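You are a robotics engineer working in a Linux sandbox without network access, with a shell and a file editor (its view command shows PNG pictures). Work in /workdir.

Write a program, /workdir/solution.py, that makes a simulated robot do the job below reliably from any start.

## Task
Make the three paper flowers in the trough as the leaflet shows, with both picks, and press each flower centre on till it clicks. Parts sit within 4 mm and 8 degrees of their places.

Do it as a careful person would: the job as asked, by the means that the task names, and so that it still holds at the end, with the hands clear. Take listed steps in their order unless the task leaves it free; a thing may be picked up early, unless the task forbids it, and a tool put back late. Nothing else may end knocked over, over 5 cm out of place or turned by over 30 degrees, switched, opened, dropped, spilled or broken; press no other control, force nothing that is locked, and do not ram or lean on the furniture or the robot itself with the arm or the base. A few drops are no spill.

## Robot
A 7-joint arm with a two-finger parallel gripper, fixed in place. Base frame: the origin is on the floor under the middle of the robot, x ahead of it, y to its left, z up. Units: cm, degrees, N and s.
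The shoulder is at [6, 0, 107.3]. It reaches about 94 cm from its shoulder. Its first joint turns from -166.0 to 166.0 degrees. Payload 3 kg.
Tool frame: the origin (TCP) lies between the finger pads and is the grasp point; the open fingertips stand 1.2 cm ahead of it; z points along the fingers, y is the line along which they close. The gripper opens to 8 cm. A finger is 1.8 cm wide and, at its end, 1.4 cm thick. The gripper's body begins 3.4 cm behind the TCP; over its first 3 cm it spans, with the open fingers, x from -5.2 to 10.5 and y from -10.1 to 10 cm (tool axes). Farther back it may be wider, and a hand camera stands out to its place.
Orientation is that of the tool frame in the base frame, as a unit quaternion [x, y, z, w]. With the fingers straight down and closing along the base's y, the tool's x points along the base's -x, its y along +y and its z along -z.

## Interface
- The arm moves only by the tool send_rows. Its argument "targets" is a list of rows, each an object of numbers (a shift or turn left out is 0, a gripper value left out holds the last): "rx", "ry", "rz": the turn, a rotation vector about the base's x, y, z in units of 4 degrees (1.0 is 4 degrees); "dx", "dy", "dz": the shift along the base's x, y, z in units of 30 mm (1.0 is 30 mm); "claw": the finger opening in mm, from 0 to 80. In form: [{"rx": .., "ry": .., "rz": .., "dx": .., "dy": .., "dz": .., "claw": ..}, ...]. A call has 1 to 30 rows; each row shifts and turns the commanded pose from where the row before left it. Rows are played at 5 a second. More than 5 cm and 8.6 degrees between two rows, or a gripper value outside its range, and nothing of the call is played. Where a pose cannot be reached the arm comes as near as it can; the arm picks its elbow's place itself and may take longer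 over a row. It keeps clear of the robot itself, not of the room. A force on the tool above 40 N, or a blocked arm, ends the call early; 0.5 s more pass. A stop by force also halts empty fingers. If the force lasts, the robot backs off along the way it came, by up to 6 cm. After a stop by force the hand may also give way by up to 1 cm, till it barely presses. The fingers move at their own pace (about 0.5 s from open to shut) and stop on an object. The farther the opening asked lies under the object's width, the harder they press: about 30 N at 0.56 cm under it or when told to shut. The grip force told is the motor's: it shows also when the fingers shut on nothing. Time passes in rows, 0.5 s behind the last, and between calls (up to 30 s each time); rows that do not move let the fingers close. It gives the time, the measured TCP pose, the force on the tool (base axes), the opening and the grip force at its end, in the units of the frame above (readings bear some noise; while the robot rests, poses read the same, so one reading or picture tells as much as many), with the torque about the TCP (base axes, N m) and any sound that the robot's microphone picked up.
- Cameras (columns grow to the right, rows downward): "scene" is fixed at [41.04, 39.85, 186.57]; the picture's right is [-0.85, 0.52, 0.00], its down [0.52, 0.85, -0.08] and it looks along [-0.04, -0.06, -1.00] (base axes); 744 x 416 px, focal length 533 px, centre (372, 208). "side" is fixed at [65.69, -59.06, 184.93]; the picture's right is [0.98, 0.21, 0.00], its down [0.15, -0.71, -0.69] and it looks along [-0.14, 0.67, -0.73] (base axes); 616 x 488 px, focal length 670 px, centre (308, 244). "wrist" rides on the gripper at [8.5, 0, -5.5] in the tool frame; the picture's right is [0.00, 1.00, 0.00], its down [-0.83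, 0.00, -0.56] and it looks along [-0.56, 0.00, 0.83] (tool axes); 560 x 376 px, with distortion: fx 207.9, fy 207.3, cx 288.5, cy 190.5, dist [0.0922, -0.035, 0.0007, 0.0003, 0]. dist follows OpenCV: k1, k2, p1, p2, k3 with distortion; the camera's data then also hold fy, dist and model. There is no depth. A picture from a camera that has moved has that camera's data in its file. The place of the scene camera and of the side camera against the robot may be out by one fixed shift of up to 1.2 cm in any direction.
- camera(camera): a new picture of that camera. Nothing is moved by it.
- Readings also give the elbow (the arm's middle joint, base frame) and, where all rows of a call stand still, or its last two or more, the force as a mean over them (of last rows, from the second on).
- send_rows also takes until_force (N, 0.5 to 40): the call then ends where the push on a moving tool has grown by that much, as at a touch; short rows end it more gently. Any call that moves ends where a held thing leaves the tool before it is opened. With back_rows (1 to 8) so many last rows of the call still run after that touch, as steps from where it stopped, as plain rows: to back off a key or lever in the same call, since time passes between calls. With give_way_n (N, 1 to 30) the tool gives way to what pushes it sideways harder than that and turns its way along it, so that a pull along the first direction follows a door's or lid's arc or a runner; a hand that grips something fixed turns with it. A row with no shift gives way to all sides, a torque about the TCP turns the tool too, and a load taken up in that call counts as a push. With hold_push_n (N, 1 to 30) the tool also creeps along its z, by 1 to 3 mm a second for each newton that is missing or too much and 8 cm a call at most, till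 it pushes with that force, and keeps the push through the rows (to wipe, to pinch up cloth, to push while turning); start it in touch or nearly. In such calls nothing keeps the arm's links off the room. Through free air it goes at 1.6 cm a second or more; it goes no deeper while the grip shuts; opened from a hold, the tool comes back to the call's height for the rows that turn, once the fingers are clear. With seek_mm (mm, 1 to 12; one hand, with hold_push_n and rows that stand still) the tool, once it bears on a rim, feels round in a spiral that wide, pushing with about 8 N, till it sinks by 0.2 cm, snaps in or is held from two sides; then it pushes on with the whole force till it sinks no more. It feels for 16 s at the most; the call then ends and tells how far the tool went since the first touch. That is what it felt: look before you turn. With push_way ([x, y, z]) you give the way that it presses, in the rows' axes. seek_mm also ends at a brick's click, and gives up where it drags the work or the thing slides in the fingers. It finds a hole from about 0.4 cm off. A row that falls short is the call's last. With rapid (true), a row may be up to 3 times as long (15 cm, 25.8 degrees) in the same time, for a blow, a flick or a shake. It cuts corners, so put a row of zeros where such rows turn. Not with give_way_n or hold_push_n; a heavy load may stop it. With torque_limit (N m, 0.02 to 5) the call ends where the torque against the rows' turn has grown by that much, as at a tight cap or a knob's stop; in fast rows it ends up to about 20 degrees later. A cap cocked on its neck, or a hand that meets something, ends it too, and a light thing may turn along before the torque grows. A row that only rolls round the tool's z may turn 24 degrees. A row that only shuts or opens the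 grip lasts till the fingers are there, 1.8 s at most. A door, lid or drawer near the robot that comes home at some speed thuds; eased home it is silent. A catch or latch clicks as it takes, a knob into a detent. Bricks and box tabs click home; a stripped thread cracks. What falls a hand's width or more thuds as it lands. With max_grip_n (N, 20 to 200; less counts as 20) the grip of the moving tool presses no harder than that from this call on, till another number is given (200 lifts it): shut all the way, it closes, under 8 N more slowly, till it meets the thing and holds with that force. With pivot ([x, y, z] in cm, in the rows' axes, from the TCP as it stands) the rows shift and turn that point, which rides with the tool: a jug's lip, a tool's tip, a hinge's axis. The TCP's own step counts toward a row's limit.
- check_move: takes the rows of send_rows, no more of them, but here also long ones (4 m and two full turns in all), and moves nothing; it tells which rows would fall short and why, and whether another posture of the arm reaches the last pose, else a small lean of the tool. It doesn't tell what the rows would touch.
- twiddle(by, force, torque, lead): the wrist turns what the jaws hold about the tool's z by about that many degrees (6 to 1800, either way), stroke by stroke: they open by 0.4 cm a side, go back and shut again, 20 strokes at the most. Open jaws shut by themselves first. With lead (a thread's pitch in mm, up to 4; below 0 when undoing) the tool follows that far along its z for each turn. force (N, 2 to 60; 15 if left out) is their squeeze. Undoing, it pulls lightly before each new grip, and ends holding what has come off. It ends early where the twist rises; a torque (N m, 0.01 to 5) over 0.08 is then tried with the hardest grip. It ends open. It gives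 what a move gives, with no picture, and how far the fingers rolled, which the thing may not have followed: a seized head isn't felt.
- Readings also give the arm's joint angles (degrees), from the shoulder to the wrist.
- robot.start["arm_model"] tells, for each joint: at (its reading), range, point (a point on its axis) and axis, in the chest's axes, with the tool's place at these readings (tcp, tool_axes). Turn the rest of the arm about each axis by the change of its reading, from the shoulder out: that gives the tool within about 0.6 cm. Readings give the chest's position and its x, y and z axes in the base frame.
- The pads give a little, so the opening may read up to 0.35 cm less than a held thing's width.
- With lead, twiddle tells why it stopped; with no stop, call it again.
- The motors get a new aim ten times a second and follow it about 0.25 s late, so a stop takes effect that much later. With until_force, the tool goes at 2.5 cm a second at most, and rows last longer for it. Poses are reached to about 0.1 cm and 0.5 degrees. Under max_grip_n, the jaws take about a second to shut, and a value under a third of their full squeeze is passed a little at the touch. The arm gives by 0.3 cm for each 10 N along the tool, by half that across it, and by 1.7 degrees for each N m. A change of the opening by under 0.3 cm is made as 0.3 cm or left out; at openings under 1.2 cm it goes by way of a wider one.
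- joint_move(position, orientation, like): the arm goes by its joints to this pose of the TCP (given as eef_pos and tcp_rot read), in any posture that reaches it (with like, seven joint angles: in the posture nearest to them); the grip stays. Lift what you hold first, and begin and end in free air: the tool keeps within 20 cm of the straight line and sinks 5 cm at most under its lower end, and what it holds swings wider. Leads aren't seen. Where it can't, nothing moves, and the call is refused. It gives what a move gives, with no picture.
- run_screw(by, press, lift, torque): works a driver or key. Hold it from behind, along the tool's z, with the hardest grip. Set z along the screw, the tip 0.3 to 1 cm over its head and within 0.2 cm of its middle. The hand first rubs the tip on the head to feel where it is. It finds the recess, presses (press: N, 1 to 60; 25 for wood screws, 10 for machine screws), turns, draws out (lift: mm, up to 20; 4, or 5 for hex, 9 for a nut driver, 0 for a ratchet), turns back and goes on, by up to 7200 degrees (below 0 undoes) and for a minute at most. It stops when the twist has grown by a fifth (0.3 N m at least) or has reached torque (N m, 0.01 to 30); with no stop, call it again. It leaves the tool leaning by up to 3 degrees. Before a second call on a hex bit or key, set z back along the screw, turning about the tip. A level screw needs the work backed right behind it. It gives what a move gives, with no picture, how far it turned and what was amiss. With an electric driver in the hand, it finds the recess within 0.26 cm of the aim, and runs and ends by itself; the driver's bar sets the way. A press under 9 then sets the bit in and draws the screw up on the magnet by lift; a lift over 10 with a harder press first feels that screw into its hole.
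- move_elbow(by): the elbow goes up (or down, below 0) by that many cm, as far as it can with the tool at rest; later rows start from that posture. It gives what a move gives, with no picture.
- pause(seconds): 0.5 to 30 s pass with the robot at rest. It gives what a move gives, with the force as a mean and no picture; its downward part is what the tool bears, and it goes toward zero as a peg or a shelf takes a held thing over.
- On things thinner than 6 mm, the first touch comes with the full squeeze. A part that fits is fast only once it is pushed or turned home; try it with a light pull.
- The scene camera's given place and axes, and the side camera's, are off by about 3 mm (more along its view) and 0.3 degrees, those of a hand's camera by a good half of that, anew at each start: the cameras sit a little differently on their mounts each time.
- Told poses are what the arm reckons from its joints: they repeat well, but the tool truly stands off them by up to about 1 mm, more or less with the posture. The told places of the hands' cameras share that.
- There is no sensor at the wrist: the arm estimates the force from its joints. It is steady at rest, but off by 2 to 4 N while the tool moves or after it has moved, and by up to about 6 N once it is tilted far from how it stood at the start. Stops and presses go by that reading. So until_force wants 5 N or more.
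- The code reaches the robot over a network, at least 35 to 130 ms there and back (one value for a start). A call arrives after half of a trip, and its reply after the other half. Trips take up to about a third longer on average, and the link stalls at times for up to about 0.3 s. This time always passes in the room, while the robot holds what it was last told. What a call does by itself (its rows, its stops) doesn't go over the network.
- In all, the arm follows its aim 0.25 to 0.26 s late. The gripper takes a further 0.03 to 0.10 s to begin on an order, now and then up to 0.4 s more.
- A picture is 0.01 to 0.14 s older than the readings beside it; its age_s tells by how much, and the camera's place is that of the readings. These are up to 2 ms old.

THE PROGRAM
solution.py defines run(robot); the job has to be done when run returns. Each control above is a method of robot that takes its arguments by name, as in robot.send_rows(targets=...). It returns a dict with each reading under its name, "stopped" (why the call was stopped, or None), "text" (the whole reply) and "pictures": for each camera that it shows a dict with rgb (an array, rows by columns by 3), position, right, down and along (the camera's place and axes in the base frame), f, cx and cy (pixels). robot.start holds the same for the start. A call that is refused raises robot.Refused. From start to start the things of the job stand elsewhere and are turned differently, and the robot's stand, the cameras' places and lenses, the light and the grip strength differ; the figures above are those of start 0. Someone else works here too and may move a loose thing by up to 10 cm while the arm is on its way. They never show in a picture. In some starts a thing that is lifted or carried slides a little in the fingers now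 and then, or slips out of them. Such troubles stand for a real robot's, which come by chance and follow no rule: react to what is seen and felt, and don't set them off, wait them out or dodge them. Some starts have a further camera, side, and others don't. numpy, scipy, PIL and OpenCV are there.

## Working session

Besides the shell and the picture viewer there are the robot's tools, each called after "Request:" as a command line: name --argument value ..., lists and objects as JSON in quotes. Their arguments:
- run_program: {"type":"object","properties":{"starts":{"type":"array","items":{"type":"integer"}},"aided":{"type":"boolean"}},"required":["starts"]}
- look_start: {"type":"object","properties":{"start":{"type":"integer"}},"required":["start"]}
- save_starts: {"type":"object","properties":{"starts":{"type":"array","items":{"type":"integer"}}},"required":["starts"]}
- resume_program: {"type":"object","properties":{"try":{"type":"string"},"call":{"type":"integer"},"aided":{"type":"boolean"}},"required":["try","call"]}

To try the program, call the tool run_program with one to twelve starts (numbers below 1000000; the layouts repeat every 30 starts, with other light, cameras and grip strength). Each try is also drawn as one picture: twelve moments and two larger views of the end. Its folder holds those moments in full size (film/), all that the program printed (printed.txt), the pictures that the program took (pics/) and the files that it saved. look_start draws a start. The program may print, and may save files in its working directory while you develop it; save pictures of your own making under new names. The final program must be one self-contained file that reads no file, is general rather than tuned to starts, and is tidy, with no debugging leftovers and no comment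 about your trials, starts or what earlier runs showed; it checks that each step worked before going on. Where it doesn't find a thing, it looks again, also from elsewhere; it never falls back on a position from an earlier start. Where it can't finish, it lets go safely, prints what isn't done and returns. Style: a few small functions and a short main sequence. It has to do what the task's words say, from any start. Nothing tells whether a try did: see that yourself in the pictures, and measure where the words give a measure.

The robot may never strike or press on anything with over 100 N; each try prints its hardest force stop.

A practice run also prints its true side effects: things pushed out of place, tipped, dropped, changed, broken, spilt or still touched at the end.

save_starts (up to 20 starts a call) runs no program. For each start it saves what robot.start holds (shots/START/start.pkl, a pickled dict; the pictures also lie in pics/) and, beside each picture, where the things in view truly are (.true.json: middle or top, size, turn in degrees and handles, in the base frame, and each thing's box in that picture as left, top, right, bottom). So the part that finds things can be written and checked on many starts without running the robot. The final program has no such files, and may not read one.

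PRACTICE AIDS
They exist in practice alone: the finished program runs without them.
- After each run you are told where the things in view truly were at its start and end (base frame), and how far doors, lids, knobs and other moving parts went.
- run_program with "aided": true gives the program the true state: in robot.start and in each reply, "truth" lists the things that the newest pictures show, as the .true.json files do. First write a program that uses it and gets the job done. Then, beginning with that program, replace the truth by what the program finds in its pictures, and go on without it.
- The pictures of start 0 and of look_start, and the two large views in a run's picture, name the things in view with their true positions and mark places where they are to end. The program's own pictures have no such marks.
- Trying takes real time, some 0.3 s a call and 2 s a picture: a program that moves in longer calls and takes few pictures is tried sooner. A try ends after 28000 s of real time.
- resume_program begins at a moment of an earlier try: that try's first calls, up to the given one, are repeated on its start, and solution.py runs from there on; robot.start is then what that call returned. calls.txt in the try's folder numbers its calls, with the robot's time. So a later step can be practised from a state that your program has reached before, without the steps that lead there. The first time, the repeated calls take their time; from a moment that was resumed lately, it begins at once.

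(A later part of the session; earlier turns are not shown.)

Request:
run_program --starts '[183,186,213,216,243,246,273,276]'

```text
start 183: the program ran to its end; ended at 1028 s after 1002 calls; force stops 0; side effects: none; picture: runs/060_start183/film.png
truly, at the start (base frame, cm): flower trough middle [53.8, 40.3, 77.4], turned 171.0 degrees; short stem middle [77.0, 22.0, 79.9], turned -46.0 degrees; leaf pair middle [31.0, 46.7, 76.7], turned -55.0 degrees; large petal ring middle [37.5, 65.0, 76.9], turned -45.0 degrees; small petal ring middle [37.1, 52.6, 76.8], turned -45.0 degrees; long stem middle [81.5, 17.3, 81.4], turned -46.0 degrees; leaf pair middle [25.0, 52.7, 76.7], turned -40.0 degrees; large petal ring middle [31.5, 71.1, 76.9], turned -45.0 degrees; small petal ring middle [31.1, 58.7, 76.8], turned -45.0 degrees; medium stem middle [72.5, 26.6, 80.6], turned -46.0 degrees; leaf pair middle [19.1, 58.8, 76.7], turned -25.0 degrees; large petal ring middle [43.5, 58.9, 76.9], turned -45.0 degrees; small petal ring middle [25.2, 64.7, 76.8], turned -45.0 degrees; heart pick middle [73.0, 13.2, 78.3], turned -46.0 degrees; butterfly pick middle [67.7, 18.6, 78.3], turned -46.0 degrees; flower centre middle [90.7, 11.9, 75.8], turned -64.0 degrees
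truly, at the end (base frame, cm): flower trough middle [53.8, 40.3, 77.4], turned 171.0 degrees; short stem middle [61.1, 38.6, 81.5], turned -70.0 degrees; leaf pair middle [61.0, 38.6, 81.5], turned 11.0 degrees; large petal ring middle [61.1, 38.6, 83.9], turned -129.0 degrees; small petal ring middle [61.1, 38.5, 84.7], turned -129.0 degrees; long stem middle [53.7, 39.7, 83.0], turned -25.0 degrees; leaf pair middle [53.7, 39.7, 81.5], turned -168.0 degrees; large petal ring middle [53.7, 39.7, 86.9], turned -82.0 degrees; small petal ring middle [53.6, 39.7, 87.7], turned -54.0 degrees; medium stem middle [46.3, 40.9, 82.2], turned 19.0 degrees; leaf pair middle [46.3, 40.9, 81.5], turned -168.0 degrees; large petal ring middle [46.3, 40.8, 85.4], turned -46.0 degrees; small petal ring middle [46.3, 40.9, 86.2], turned -44.0 degrees; heart pick middle [57.8, 41.7, 79.9], turned -9.0 degrees; butterfly pick middle [50.4, 42.9, 79.9], turned -9.0 degrees; flower centre middle [61.1, 38.5, 85.9], turned -2.0 degrees
Trying again: the yellow centre is not in the hand
calls 1002 pics 199 cpu 105 done 17

start 186: the program ran to its end; ended at 941 s after 780 calls; force stops 0; side effects: none; picture: runs/060_start186/film.png
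truly, at the start (base frame, cm): flower trough middle [45.8, 35.0, 77.4], turned -126.0 degrees; short stem middle [73.6, 26.2, 79.9], turned -45.0 degrees; leaf pair middle [26.5, 47.9, 76.7], turned -58.0 degrees; large petal ring middle [33.8, 65.9, 76.9], turned -48.0 degrees; small petal ring middle [32.8, 53.6, 76.8], turned -48.0 degrees; long stem middle [78.2, 21.6, 81.4], turned -45.0 degrees; leaf pair middle [20.8, 54.2, 76.7], turned -43.0 degrees; large petal ring middle [28.1, 72.2, 76.9], turned -48.0 degrees; small petal ring middle [27.1, 59.9, 76.8], turned -48.0 degrees; medium stem middle [69.0, 30.8, 80.6], turned -45.0 degrees; leaf pair middle [15.1, 60.5, 76.7], turned -28.0 degrees; large petal ring middle [39.6, 59.5, 76.9], turned -48.0 degrees; small petal ring middle [21.5, 66.1, 76.8], turned -48.0 degrees; heart pick middle [69.7, 17.4, 78.3], turned -45.0 degrees; butterfly pick middle [64.4, 22.7, 78.3], turned -45.0 degrees; flower centre middle [81.4, 14.9, 76.3], turned -170.0 degrees
truly, at the end (base frame, cm): flower trough middle [45.8, 35.0, 77.4], turned -126.0 degrees; short stem middle [50.8, 40.7, 81.5], turned -20.0 degrees; leaf pair middle [50.7, 40.7, 81.5], turned -105.0 degrees; large petal ring middle [50.8, 40.7, 83.9], turned -65.0 degrees; small petal ring middle [50.8, 40.8, 84.7], turned -66.0 degrees; long stem middle [46.3, 34.7, 83.0], turned -22.0 degrees; leaf pair middle [46.3, 34.7, 81.5], turned -106.0 degrees; large petal ring middle [46.3, 34.7, 86.9], turned -89.0 degrees; small petal ring middle [46.3, 34.7, 87.7], turned -80.0 degrees; medium stem middle [41.9, 28.6, 82.2], turned -37.0 degrees; leaf pair middle [41.9, 28.6, 81.5], turned -105.0 degrees; large petal ring middle [41.9, 28.6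, 85.4], turned -127.0 degrees; small petal ring middle [41.9, 28.6, 86.2], turned -54.0 degrees; heart pick middle [46.4, 39.2, 79.9], turned 54.0 degrees; butterfly pick middle [42.0, 33.2, 79.9], turned 54.0 degrees; flower centre middle [50.8, 40.7, 85.9], turned 140.0 degrees
calls 780 pics 183 cpu 79 done 17

start 213: the program ran to its end; ended at 1814 s after 1169 calls; force stops 0; side effects: none; picture: runs/060_start213/film.png
truly, at the start (base frame, cm): flower trough middle [53.8, 40.3, 77.4], turned 171.0 degrees; short stem middle [77.0, 22.0, 79.9], turned -46.0 degrees; leaf pair middle [31.0, 46.7, 76.7], turned -55.0 degrees; large petal ring middle [37.5, 65.0, 76.9], turned -45.0 degrees; small petal ring middle [37.1, 52.6, 76.8], turned -45.0 degrees; long stem middle [81.5, 17.3, 81.4], turned -46.0 degrees; leaf pair middle [25.0, 52.7, 76.7], turned -40.0 degrees; large petal ring middle [31.5, 71.1, 76.9], turned -45.0 degrees; small petal ring middle [31.1, 58.7, 76.8], turned -45.0 degrees; medium stem middle [72.5, 26.6, 80.6], turned -46.0 degrees; leaf pair middle [19.1, 58.8, 76.7], turned -25.0 degrees; large petal ring middle [43.5, 58.9, 76.9], turned -45.0 degrees; small petal ring middle [25.2, 64.7, 76.8], turned -45.0 degrees; heart pick middle [73.0, 13.2, 78.3], turned -46.0 degrees; butterfly pick middle [67.7, 18.6, 78.3], turned -46.0 degrees; flower centre middle [90.7, 11.9, 75.8], turned -64.0 degrees
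truly, at the end (base frame, cm): flower trough middle [53.8, 40.3, 77.4], turned 171.0 degrees; short stem middle [61.1, 38.6, 81.5], turned -67.0 degrees; leaf pair middle [61.1, 38.6, 81.5], turned 11.0 degrees; large petal ring middle [61.1, 38.5, 83.9], turned -129.0 degrees; small petal ring middle [61.1, 38.5, 84.7], turned -129.0 degrees; long stem middle [53.7, 39.7, 83.0], turned -10.0 degrees; leaf pair middle [53.7, 39.7, 81.5], turned -169.0 degrees; large petal ring middle [53.7, 39.7, 86.9], turned -81.0 degrees; small petal ring middle [53.7, 39.8, 87.7], turned -54.0 degrees; medium stem middle [46.3, 41.0, 82.3], turned 21.0 degrees; leaf pair middle [46.3, 41.0, 81.6], turned -169.0 degrees; large petal ring middle [46.5, 41.1, 85.4], turned 26.0 degrees; small petal ring middle [46.7, 41.7, 87.2], turned -32.0 degrees; heart pick middle [57.8, 41.7, 79.9], turned -9.0 degrees; butterfly pick middle [50.4, 42.9, 79.9], turned -10.0 degrees; flower centre middle [90.7, 11.9, 75.8], turned -64.0 degrees
Trying again: the green leaves is not in the hand
Trying again: the purple ring is not in the hand
Trying again: the purple ring was not found
Trying again: the purple ring was not found
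Trying again: the purple ring was not found
Trying again: the purple ring was not found
Trying again: the purple ring was not found
Not done (too many pictures): purple ring, yellow centre, brown centre, cream centre
calls 1169 pics 401 cpu 106 done 13

start 216: the program ran to its end; ended at 1761 s after 1483 calls; force stops 0; side effects: none; picture: runs/060_start216/film.png
truly, at the start (base frame, cm): flower trough middle [45.9, 35.0, 77.4], turned -126.0 degrees; short stem middle [73.6, 26.2, 79.9], turned -45.0 degrees; leaf pair middle [26.5, 47.8, 76.7], turned -58.0 degrees; large petal ring middle [33.8, 65.9, 76.9], turned -48.0 degrees; small petal ring middle [32.8, 53.5, 76.8], turned -48.0 degrees; long stem middle [78.2, 21.6, 81.4], turned -45.0 degrees; leaf pair middle [20.8, 54.2, 76.7], turned -43.0 degrees; large petal ring middle [28.1, 72.2, 76.9], turned -48.0 degrees; small petal ring middle [27.1, 59.9, 76.8], turned -48.0 degrees; medium stem middle [69.0, 30.8, 80.6], turned -45.0 degrees; leaf pair middle [15.1, 60.5, 76.7], turned -28.0 degrees; large petal ring middle [39.6, 59.5, 76.9], turned -48.0 degrees; small petal ring middle [21.5, 66.1, 76.8], turned -48.0 degrees; heart pick middle [69.7, 17.4, 78.3], turned -45.0 degrees; butterfly pick middle [64.4, 22.7, 78.3], turned -45.0 degrees; flower centre middle [81.4, 14.9, 76.3], turned -170.0 degrees
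truly, at the end (base frame, cm): flower trough middle [45.9, 35.0, 77.4], turned -126.0 degrees; short stem middle [50.8, 40.7, 81.5], turned -21.0 degrees; leaf pair middle [50.7, 40.7, 81.5], turned -107.0 degrees; large petal ring middle [50.8, 40.8, 83.9], turned -66.0 degrees; small petal ring middle [50.8, 40.8, 84.7], turned -66.0 degrees; long stem middle [46.4, 34.7, 83.0], turned -22.0 degrees; leaf pair middle [46.4, 34.7, 81.5], turned -107.0 degrees; large petal ring middle [46.4, 34.7, 86.9], turned -90.0 degrees; small petal ring middle [46.4, 34.7, 87.7], turned -80.0 degrees; medium stem middle [41.9, 28.6, 82.2], turned -38.0 degrees; leaf pair middle [41.9, 28.6, 81.5], turned -108.0 degrees; large petal ring middle [41.8, 28.6, 85.4], turned -127.0 degrees; small petal ring middle [42.0, 28.6, 86.2], turned -54.0 degrees; heart pick middle [46.5, 39.3, 79.9], turned 54.0 degrees; butterfly pick middle [42.0, 33.2, 79.9], turned 54.0 degrees; flower centre middle [50.8, 40.7, 85.9], turned -128.0 degrees
Trying again: the blue ring was not felt
Trying again: the blue ring is not in the hand
Trying again: the blue ring is not in the hand
Trying again: the blue ring is not in the hand
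Trying again: the blue ring is not in the hand
Trying again: the blue ring was not felt
Trying again: the cream centre did not go in
calls 1483 pics 261 cpu 113 done 17

start 243: the program ran to its end; ended at 1111 s after 1048 calls; force stops 0; side effects: none; picture: runs/060_start243/film.png
truly, at the start (base frame, cm): flower trough middle [53.8, 40.3, 77.4], turned 171.0 degrees; short stem middle [77.0, 22.0, 79.9], turned -46.0 degrees; leaf pair middle [31.0, 46.7, 76.7], turned -55.0 degrees; large petal ring middle [37.5, 65.0, 76.9], turned -45.0 degrees; small petal ring middle [37.1, 52.6, 76.8], turned -45.0 degrees; long stem middle [81.5, 17.3, 81.4], turned -46.0 degrees; leaf pair middle [25.0, 52.7, 76.7], turned -40.0 degrees; large petal ring middle [31.5, 71.1, 76.9], turned -45.0 degrees; small petal ring middle [31.1, 58.7, 76.8], turned -45.0 degrees; medium stem middle [72.5, 26.6, 80.6], turned -46.0 degrees; leaf pair middle [19.1, 58.8, 76.7], turned -25.0 degrees; large petal ring middle [43.5, 58.9, 76.9], turned -45.0 degrees; small petal ring middle [25.2, 64.7, 76.8], turned -45.0 degrees; heart pick middle [73.0, 13.2, 78.3], turned -46.0 degrees; butterfly pick middle [67.7, 18.6, 78.3], turned -46.0 degrees; flower centre middle [90.7, 11.9, 75.8], turned -64.0 degrees
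truly, at the end (base frame, cm): flower trough middle [53.8, 40.3, 77.4], turned 171.0 degrees; short stem middle [61.1, 38.6, 81.5], turned -69.0 degrees; leaf pair middle [61.1, 38.5, 81.5], turned 10.0 degrees; large petal ring middle [61.1, 38.5, 83.9], turned -130.0 degrees; small petal ring middle [61.1, 38.5, 84.7], turned -129.0 degrees; long stem middle [53.7, 39.7, 83.0], turned 7.0 degrees; leaf pair middle [53.7, 39.7, 81.5], turned -170.0 degrees; large petal ring middle [53.7, 39.8, 86.9], turned -81.0 degrees; small petal ring middle [53.7, 39.8, 87.7], turned -54.0 degrees; medium stem middle [46.3, 40.9, 82.2], turned 3.0 degrees; leaf pair middle [46.3, 40.9, 81.5], turned -169.0 degrees; large petal ring middle [46.3, 41.0, 85.4], turned 27.0 degrees; small petal ring middle [46.3, 40.9, 86.2], turned -44.0 degrees; heart pick middle [57.8, 41.7, 79.9], turned -9.0 degrees; butterfly pick middle [50.4, 42.9, 79.9], turned -9.0 degrees; flower centre middle [61.1, 38.5, 85.9], turned 4.0 degrees
calls 1048 pics 185 cpu 98 done 17

start 246: the program ran to its end; ended at 912 s after 716 calls; force stops 0; side effects: none; picture: runs/060_start246/film.png
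truly, at the start (base frame, cm): flower trough middle [45.9, 35.0, 77.4], turned -126.0 degrees; short stem middle [73.6, 26.2, 79.9], turned -45.0 degrees; leaf pair middle [26.5, 47.8, 76.7], turned -58.0 degrees; large petal ring middle [33.8, 65.9, 76.9], turned -48.0 degrees; small petal ring middle [32.8, 53.5, 76.8], turned -48.0 degrees; long stem middle [78.2, 21.6, 81.4], turned -45.0 degrees; leaf pair middle [20.8, 54.2, 76.7], turned -43.0 degrees; large petal ring middle [28.1, 72.2, 76.9], turned -48.0 degrees; small petal ring middle [27.1, 59.9, 76.8], turned -48.0 degrees; medium stem middle [69.0, 30.8, 80.6], turned -45.0 degrees; leaf pair middle [15.1, 60.5, 76.7], turned -28.0 degrees; large petal ring middle [39.6, 59.5, 76.9], turned -48.0 degrees; small petal ring middle [21.5, 66.1, 76.8], turned -48.0 degrees; heart pick middle [69.7, 17.4, 78.3], turned -45.0 degrees; butterfly pick middle [64.4, 22.7, 78.3], turned -45.0 degrees; flower centre middle [81.4, 14.9, 76.3], turned -170.0 degrees
truly, at the end (base frame, cm): flower trough middle [45.9, 35.0, 77.4], turned -126.0 degrees; short stem middle [50.8, 40.7, 81.5], turned -19.0 degrees; leaf pair middle [50.8, 40.7, 81.5], turned -107.0 degrees; large petal ring middle [50.8, 40.7, 83.9], turned -126.0 degrees; small petal ring middle [50.8, 40.7, 84.7], turned -65.0 degrees; long stem middle [46.3, 34.7, 83.0], turned -20.0 degrees; leaf pair middle [46.4, 34.7, 81.5], turned -105.0 degrees; large petal ring middle [46.3, 34.7, 86.9], turned -91.0 degrees; small petal ring middle [46.3, 34.7, 87.7], turned -82.0 degrees; medium stem middle [41.9, 28.6, 82.2], turned -36.0 degrees; leaf pair middle [41.9, 28.6, 81.5], turned -106.0 degrees; large petal ring middle [41.8, 28.5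, 85.4], turned -126.0 degrees; small petal ring middle [42.0, 28.6, 86.2], turned -54.0 degrees; heart pick middle [46.5, 39.2, 79.9], turned 54.0 degrees; butterfly pick middle [42.0, 33.2, 79.9], turned 54.0 degrees; flower centre middle [50.8, 40.7, 85.9], turned -143.0 degrees
calls 716 pics 172 cpu 74 done 17

start 273: the program ran to its end; ended at 1011 s after 1149 calls; force stops 0; side effects: none; picture: runs/060_start273/film.png
truly, at the start (base frame, cm): flower trough middle [53.8, 40.3, 77.4], turned 171.0 degrees; short stem middle [77.0, 22.0, 79.9], turned -46.0 degrees; leaf pair middle [31.0, 46.7, 76.7], turned -55.0 degrees; large petal ring middle [37.5, 65.0, 76.9], turned -45.0 degrees; small petal ring middle [37.1, 52.6, 76.8], turned -45.0 degrees; long stem middle [81.5, 17.3, 81.4], turned -46.0 degrees; leaf pair middle [25.0, 52.7, 76.7], turned -40.0 degrees; large petal ring middle [31.5, 71.1, 76.9], turned -45.0 degrees; small petal ring middle [31.1, 58.7, 76.8], turned -45.0 degrees; medium stem middle [72.5, 26.6, 80.6], turned -46.0 degrees; leaf pair middle [19.1, 58.8, 76.7], turned -25.0 degrees; large petal ring middle [43.5, 58.9, 76.9], turned -45.0 degrees; small petal ring middle [25.2, 64.7, 76.8], turned -45.0 degrees; heart pick middle [73.0, 13.2, 78.3], turned -46.0 degrees; butterfly pick middle [67.7, 18.6, 78.3], turned -46.0 degrees; flower centre middle [90.7, 11.9, 75.8], turned -64.0 degrees
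truly, at the end (base frame, cm): flower trough middle [53.8, 40.3, 77.4], turned 171.0 degrees; short stem middle [61.1, 38.6, 81.5], turned -70.0 degrees; leaf pair middle [53.7, 39.8, 81.5], turned -168.0 degrees; large petal ring middle [61.1, 38.6, 83.9], turned -130.0 degrees; small petal ring middle [61.1, 38.6, 84.7], turned -129.0 degrees; long stem middle [53.7, 39.7, 83.0], turned -24.0 degrees; leaf pair middle [61.1, 38.6, 81.5], turned 10.0 degrees; large petal ring middle [53.7, 39.8, 86.9], turned -81.0 degrees; small petal ring middle [53.7, 39.8, 87.7], turned -145.0 degrees; medium stem middle [46.3, 40.9, 82.2], turned 7.0 degrees; leaf pair middle [46.3, 40.9, 81.5], turned -168.0 degrees; large petal ring middle [46.4, 40.9, 85.4], turned -46.0 degrees; small petal ring middle [46.4, 40.9, 86.2], turned -46.0 degrees; heart pick middle [57.8, 41.7, 79.9], turned -10.0 degrees; butterfly pick middle [50.4, 42.9, 79.9], turned -9.0 degrees; flower centre middle [61.1, 38.5, 85.9], turned 0.0 degrees
Trying again: the orange ring did not go on
Trying again: the orange ring did not go on
calls 1149 pics 185 cpu 104 done 17

start 276: the program crashed; ended at 957 s after 817 calls; force stops 0; side effects: none; picture: runs/060_start276/film.png
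truly, at the start (base frame, cm): flower trough middle [45.9, 35.0, 77.4], turned -126.0 degrees; short stem middle [73.6, 26.2, 79.9], turned -45.0 degrees; leaf pair middle [26.5, 47.8, 76.7], turned -58.0 degrees; large petal ring middle [33.8, 65.9, 76.9], turned -48.0 degrees; small petal ring middle [32.8, 53.5, 76.8], turned -48.0 degrees; long stem middle [78.2, 21.6, 81.4], turned -45.0 degrees; leaf pair middle [20.8, 54.2, 76.7], turned -43.0 degrees; large petal ring middle [28.1, 72.2, 76.9], turned -48.0 degrees; small petal ring middle [27.1, 59.9, 76.8], turned -48.0 degrees; medium stem middle [69.0, 30.8, 80.6], turned -45.0 degrees; leaf pair middle [15.1, 60.5, 76.7], turned -28.0 degrees; large petal ring middle [39.6, 59.5, 76.9], turned -48.0 degrees; small petal ring middle [21.5, 66.1, 76.8], turned -48.0 degrees; heart pick middle [69.7, 17.4, 78.3], turned -45.0 degrees; butterfly pick middle [64.4, 22.7, 78.3], turned -45.0 degrees; flower centre middle [81.4, 14.9, 76.3], turned -170.0 degrees
truly, at the end (base frame, cm): flower trough middle [45.8, 35.0, 77.4], turned -126.0 degrees; short stem middle [50.8, 40.7, 81.5], turned -29.0 degrees; leaf pair middle [50.7, 40.7, 81.5], turned -107.0 degrees; large petal ring middle [50.8, 40.7, 83.9], turned -65.0 degrees; small petal ring middle [50.8, 40.8, 84.7], turned -66.0 degrees; long stem middle [46.3, 34.7, 83.0], turned -28.0 degrees; leaf pair middle [46.3, 34.7, 81.5], turned -109.0 degrees; large petal ring middle [46.3, 34.7, 86.9], turned -91.0 degrees; small petal ring middle [46.3, 34.7, 87.7], turned -82.0 degrees; medium stem middle [41.9, 28.7, 82.2], turned -35.0 degrees; leaf pair middle [41.9, 28.6, 81.5], turned -106.0 degrees; large petal ring middle [41.9, 28.6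, 85.4], turned -126.0 degrees; small petal ring middle [41.9, 28.6, 86.2], turned -54.0 degrees; heart pick middle [46.5, 39.2, 79.9], turned 54.0 degrees; butterfly pick middle [42.0, 33.2, 79.9], turned 54.0 degrees; flower centre middle [50.8, 40.7, 85.9], turned -128.0 degrees
Traceback (most recent call last):
  File "solution.py", line 1497, in run
    real_run(Spy(robot))
    ~~~~~~~~^^^^^^^^^^^^
  File "solution.py", line 1425, in run
    job.mount(part)
    ~~~~~~~~~^^^^^^
  File "solution.py", line 1399, in mount
    self.check(part)
    ~~~~~~~~~~^^^^^^
  File "solution.py", line 1343, in check
    self.turn_back(part, -angle)
    ~~~~~~~~~~~~~~^^^^^^^^^^^^^^
  File "solution.py", line 1325, in turn_back
    self.grip(handle, inv(level(handle.pose)) @ hand)
                      ~~~~~~~~~~~~~~~~~~~~~~~~^~~~~~
ValueError: matmul: Input operand 1 does not have enough dimensions (has 0, gufunc core with signature (n?,k),(k,m?)->(n?,m?) requires 1)
```

```bash
cd /workdir; echo == 276; tail -42 runs/060_start276/log.txt | cut -c1-150; echo == 213; n=$(grep -n -m1 'rest purple' runs/060_start213/log.txt | cut -d: -f1); sed -n "$n,$((n+62))p" runs/060_start213/log.txt | cut -c1-165
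```

```text
== 276
miss [-0.02 -0.04 -0.01] [-0.1  -0.    0.04]
    #788 t924 n9 [46.25 34.81 91.74] h84 j-3 e[-0.02  0.04  0.01] F[1.6, 0.1, 0.3] gap 1.5 24.5
 p172 held brown centre 0.86 [-0.   -0.    1.93] change [ 0.  0. -0.] [-0.04 -0.   -0.  ] 
 p172 base trough 0.91 [45.75 35.11 74.97] yaw -126.2 tilt 0.1 
 p172 stem dark green stem 0.95 [46.23 34.75 76.89] yaw -126.9 tilt 0.5 
miss [0.   0.02 0.01] [-0.1  -0.04  0.03]
    #790 t926 n5 [46.23 34.86 90.  ] h84 j-2 e[-0.04  0.07  0.06] F[-0.1, -0.4, 2.9] gap 1.5 24.6
    #791 t926 n1 [46.23 34.82 89.87] h84 j-2 e[-0.04  0.03 -0.07] F[0.0, -0.4, 1.7] gap 2.4 0.1
    #792 t928 n4 [46.22 34.82 92.94] h84 j-2 e[-0.05  0.03 -0.  ] F[1.4, -0.3, -0.9] gap 2.4 0.0
    #793 t929 n2 [46.28 34.88 93.14] h75 j-3 e[ 0.04  0.   -0.03] F[-0.1, 1.0, 0.3] gap 2.4 0.1
    #794 t930 n1 [46.27 34.88 93.14] h75 j-3 e[ 0.03  0.   -0.03] F[-0.1, 0.7, 0.5] gap 0.0 32.2
    #795 t933 n9 [46.22 34.88 91.22] h75 j-2 e[-0.02  0.    0.05] F[-1.0, 0.8, 2.2] gap 0.0 32.5
    #796 t934 n1 [46.24 34.91 90.96] h75 j-2 e[0.   0.03 0.09] F[0.0, 0.4, 3.8] gap 0.0 32.3
    #797 t934 n1 [46.25 34.95 90.91] h75 j-2 e[0.01 0.07 0.34] F[0.2, -0.6, 9.8] gap 0.0 32.5
    #798 t935 n1 [46.31 34.97 90.81] h75 j-2 e[0.07 0.09 0.54] F[-0.8, -0.7, 10.7] gap 0.0 32.2 heard: snap
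    #799 t937 n6 [46.22 34.9  93.18] h75 j-2 e[-0.02  0.02  0.01] F[0.8, -0.1, -1.1] gap 0.0 32.3
    #800 t939 n7 [44.68 33.48 93.04] h41 j-4 e[0.01 0.   0.04] F[0.2, 0.7, 0.1] gap 7.97 0.1
 p173 base trough 0.97 [45.68 35.12 74.98] yaw -126.3 tilt 0.0 
 p173 stem dark green stem 0.00 [46.16 34.77 77.08] yaw -126.3 tilt 0.0 
 p173 check yellow ring 0.51 [46.19 34.76 86.42] yaw -122.5 tilt 2.3 
sits brown centre 0 2.7
    #802 t941 n3 [41.74 40.27 93.6 ] h39 j-6 e[-0.04  0.04  0.02] F[-0.2, -0.6, 0.2] gap 5.6 0.0
 p174 close brown centre 0.70 [46.17 34.8  88.08] yaw -126.9 tilt 0.1 
    #804 t942 n3 [46.17 34.74 93.63] h39 j-8 e[ 0.01 -0.03  0.05] F[0.8, -1.3, 0.7] gap 3.2 0.1
    #805 t943 n1 [46.14 34.77 93.64] h39 j-8 e[-0.02  0.    0.06] F[1.1, -0.7, 0.4] gap 2.4 0.2
 p175 close brown centre 0.76 [46.24 34.79 88.02] yaw -128.2 tilt 0.0 
    #807 t944 n1 [46.27 34.77 91.47] h37 j-8 e[ 0.03 -0.02 -0.05] F[1.9, 0.6, 0.7] gap 2.4 0.0
    #808 t945 n2 [46.21 34.81 89.51] h37 j-8 e[-0.03  0.02 -0.01] F[0.2, -0.1, 1.3] gap 2.4 0.0
    #809 t947 n9 [46.22 34.79 89.51] h37 j-8 e[-0.02  0.   -0.01] F[0.0, -0.2, -0.1] gap 2.4 0.0
    #810 t949 n1 [46.22 34.79 89.5 ] h37 j-8 e[-0.02  0.   -0.02] F[0.1, -0.1, 0.1] gap 1.5 28.0
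    #811 t951 n8 [46.21 34.78 89.5 ] h34 j-8 e[-0.03 -0.01 -0.02] F[0.5, -1.7, -0.1] gap 1.5 27.0
    #812 t952 n1 [46.21 34.78 89.5 ] h34 j-8 e[-0.03 -0.01 -0.02] F[0.6, -1.7, -0.3] gap 2.4 0.0
    #813 t953 n4 [46.23 34.78 92.5 ] h34 j-8 e[-0.01 -0.01 -0.02] F[1.1, -0.1, -0.7] gap 2.4 0.0
    #814 t954 n2 [44.57 33.4  92.99] h41 j-8 e[-0.02 -0.01 -0.01] F[1.3, 1.4, 0.4] gap 7.97 0.2
 p176 base trough 0.96 [45.7  35.09 74.98] yaw -126.2 tilt 0.0 
 p176 stem dark green stem 0.00 [46.19 34.74 77.08] yaw -126.2 tilt 0.0 
 p176 check yellow ring 0.43 [46.21 34.74 86.4 ] yaw -126.4 tilt 2.9 
    #816 t957 n8 [45.9  32.68 93.04] h81 j-5 e[ 0.04 -0.01  0.04] F[0.0, 0.7, 0.8] gap 7.97 0.0
 p177 base trough 0.96 [45.76 35.1  75.01] yaw -126.3 tilt 0.0 
 p177 stem dark green stem 0.00 [46.24 34.74 77.11] yaw -126.3 tilt 0.0 
 p177 check yellow ring 0.47 [46.23 34.76 86.37] yaw -128.7 tilt 4.3 
sits brown centre 0 -3.6
== 213
 p146 rest purple ring 0.90 [0.07 0.07 1.32] change [0.09 0.01 0.  ] 
    #614 t775 n5 [25.21 64.82 81.33] h117 j-4 e[-0.03 -0.04  0.01] F[0.8, 0.9, -1.0] gap 3.84 0.8
    #615 t777 n6 [35.77 52.9  81.3 ] h117 j-6 e[-0.02 -0.02 -0.02] F[-1.1, 1.2, 1.0] gap 3.84 0.5
    #616 t778 n4 [35.79 52.88 91.89] h117 j-6 e[ 0.   -0.04  0.07] F[0.3, -0.3, -0.7] gap 3.84 0.9
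    #617 t780 n6 [41.   38.18 91.92] h117 j-9 e[-0.02 -0.03  0.07] F[0.4, 0.5, 1.9] gap 3.84 1.1
 p147 held purple ring 0.86 [0.04 0.07 1.34] change [ 0.02 -0.01  0.02] [-0.25  0.83 -0.27] 
 p147 base trough 1.00 [53.76 40.43 74.98] yaw 171.0 tilt 0.0 
 p147 stem light brown stem 1.00 [46.26 41.01 77.08] yaw 171.0 tilt 0.2 
    #619 t782 n3 [46.3  41.03 91.81] h117 j-12 e[-0.05 -0.01 -0.03] F[-0.4, 0.0, 0.2] gap 3.84 0.0
    #620 t782 n1 [46.33 41.01 91.28] h117 j-12 e[-0.02 -0.03  0.05] F[0.1, 0.9, 1.6] gap 3.84 0.1
    #621 t785 n9 [46.3  40.99 91.27] h117 j-12 e[-0.05 -0.05  0.04] F[0.3, 0.8, 0.5] gap 3.84 0.1
 p148 held purple ring 0.01 [0.02 0.07 1.31] change [-0.01  0.01 -0.04] [ 0.25 -0.71  0.28] 
TROUBLE the purple ring is not in the hand
 p149 held purple ring 0.01 [0.03 0.07 1.26] change [-0.01  0.   -0.09] [ 0.28 -0.36  0.24] 
    #624 t786 n1 [46.3  40.98 91.27] h117 j-12 e[-0.05 -0.06  0.04] F[0.3, 0.7, 0.5] gap 4.64 0.0
    #625 t788 n1 [46.3  40.98 91.27] h117 j-12 e[-0.05 -0.06  0.04] F[0.2, 0.7, 0.5] gap 6.24 0.0
    #626 t789 n4 [46.4  40.99 94.3 ] h117 j-12 e[ 0.05 -0.05  0.07] F[0.1, 0.2, -1.6] gap 6.24 0.1
    #627 t790 n1 [46.39 41.   94.48] h117 j-12 e[ 0.04 -0.04 -0.02] F[-0.1, -0.2, -1.6] gap 6.24 0.1
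    #628 t793 n11 [29.85 55.13 98.  ] h67 j-8 e[-0.02 -0.03 -0.  ] F[0.9, -0.3, 0.6] gap 8.0 0.1
 p150 found purple ring 0.00 None 
    #630 t795 n6 [22.83 62.93 95.  ] h38 j-10 e[-0.02 -0.05 -0.  ] F[0.8, -1.6, -0.2] gap 8.0 0.0
    #632 t799 n15 [26.12 61.98 95.  ] h108 j-0 e[ 0.   -0.03 -0.  ] F[-1.1, -0.8, 0.7] gap 8.0 0.0
 p152 found purple ring 0.00 None 
    #634 t803 n16 [29.04 57.55 95.01] h31 j-13 e[-0.01 -0.07  0.01] F[0.1, 1.0, -0.7] gap 8.0 0.0
    #636 t807 n15 [32.22 56.24 95.  ] h101 j-5 e[ 0.04 -0.03 -0.  ] F[0.6, 0.5, 1.1] gap 8.0 0.0
 p154 found purple ring 0.00 None 
    #638 t811 n17 [39.86 48.78 95.06] h18 j-17 e[ 0.01 -0.07  0.06] F[-1.3, 0.1, 0.3] gap 8.0 0.0
    #640 t815 n15 [42.57 46.77 95.02] h88 j-10 e[-0.03 -0.06  0.02] F[0.2, 1.1, 0.3] gap 8.0 0.0
 p156 found purple ring 0.00 None 
    #642 t820 n17 [50.79 40.12 95.02] h5 j-24 e[-0.01 -0.04  0.02] F[-0.6, 1.1, 1.1] gap 8.0 0.1
    #644 t824 n15 [52.97 37.51 94.99] h75 j-17 e[-0.04 -0.04 -0.01] F[0.4, 0.5, -0.4] gap 8.0 0.1
 p158 found purple ring 0.03 [41.94 54.51 75.28] yaw 17.2 tilt 0.8 
    #646 t828 n17 [59.95 27.72 95.  ] h-10 j-32 e[ 0.   -0.03 -0.  ] F[-1.7, 0.2, 1.0] gap 8.0 0.1
    #648 t832 n15 [61.39 24.65 94.99] h61 j-20 e[-0.03 -0.02 -0.01] F[1.1, 1.1, -0.7] gap 8.0 0.2
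 p160 found purple ring 0.00 None 
    #650 t836 n16 [54.98 16.57 95.03] h-18 j-33 e[-0.07 -0.04  0.03] F[1.3, -0.2, 0.4] gap 8.0 0.1
    #652 t840 n15 [56.02 13.27 94.99] h52 j-29 e[-0.02 -0.07 -0.01] F[-0.1, -0.2, -1.0] gap 8.0 0.0
 p162 found purple ring 0.00 None 
    #654 t844 n13 [72.07 32.95 94.99] h-10 j-29 e[-0.05  0.   -0.01] F[-0.2, -0.6, 1.9] gap 8.0 0.1
    #656 t847 n14 [73.54 29.82 94.99] h60 j-18 e[-0.03 -0.05 -0.01] F[0.1, 1.0, -0.9] gap 8.0 0.0
 p164 found purple ring 0.00 None 
    #658 t852 n20 [70.8   1.67 94.97] h-35 j-42 e[-0.02  0.02 -0.03] F[0.9, 1.3, 0.1] gap 8.0 0.1
    #660 t856 n15 [70.76 -1.8  95.03] h35 j-30 e[-0.05 -0.03  0.03] F[0.0, 1.0, 0.9] gap 8.0 0.1
 p166 found purple ring 0.00 None 
    #662 t860 n12 [79.2  16.02 94.99] h-24 j-34 e[-0.06 -0.04 -0.01] F[1.1, -1.2, -0.3] gap 8.0 0.0
    #664 t863 n15 [79.81 12.95 94.96] h46 j-23 e[-0.04 -0.11 -0.04] F[0.6, 2.0, 0.1] gap 8.0 0.2
 p168 found purple ring 0.00 None 
    #666 t867 n15 [44.77 39.51 93.01] h45 j-17 e[-0.07  0.    0.01] F[2.0, -1.0, 1.2] gap 8.0 0.1
 p169 base trough 0.97 [53.79 40.3  75.01] yaw 170.9 tilt 0.0 
 p169 stem light brown stem 0.87 [46.29 40.89 77.02] yaw 169.8 tilt 1.3 
 p169 check purple ring 0.35 [46.39 41.13 87.37] yaw -165.6 tilt 1.0 
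    #668 t870 n8 [46.21 38.99 93.05] h85 j-15 e[-0.03  0.    0.05] F[0.1, 0.1, -0.5] gap 8.0 0.0
 p170 base trough 1.00 [53.86 40.36 75.05] yaw 170.9 tilt 0.1 
 p170 stem light brown stem 0.83 [46.36 40.95 77.1 ] yaw 169.8 tilt 0.7 
 p170 check purple ring 0.24 [46.5  41.03 87.39] yaw -179.0 tilt 1.3 
    #670 t874 n17 [44.37 40.78 93.01] h5 j-24 e[-0.02 -0.03  0.01] F[1.2, 0.3, 0.2] gap 8.0 0.0
 p171 base trough 0.90 [53.79 40.28 75.02] yaw 171.1 tilt 0.0 
 p171 stem light brown stem 0.86 [46.29 40.85 77.05] yaw 170.0 tilt 1.5 
 p171 check purple ring 0.18 [46.36 41.09 86.52] yaw 169.9 tilt 1.4 
    #672 t877 n11 [22.8  62.96 94.97] h38 j-10 e[-0.05 -0.02 -0.03] F[1.0, -1.3, -0.2] gap 8.0 0.0
    #674 t881 n15 [26.12 61.97 94.98] h109 j0 e[ 0.   -0.04 -0.02] F[-0.9, -0.3, 0.2] gap 8.0 0.0
 p173 found purple ring 0.00 None 
    #676 t885 n16 [29.03 57.58 95.01] h31 j-13 e[-0.02 -0.04  0.01] F[0.6, 0.6, 0.7] gap 8.0 0.0
```

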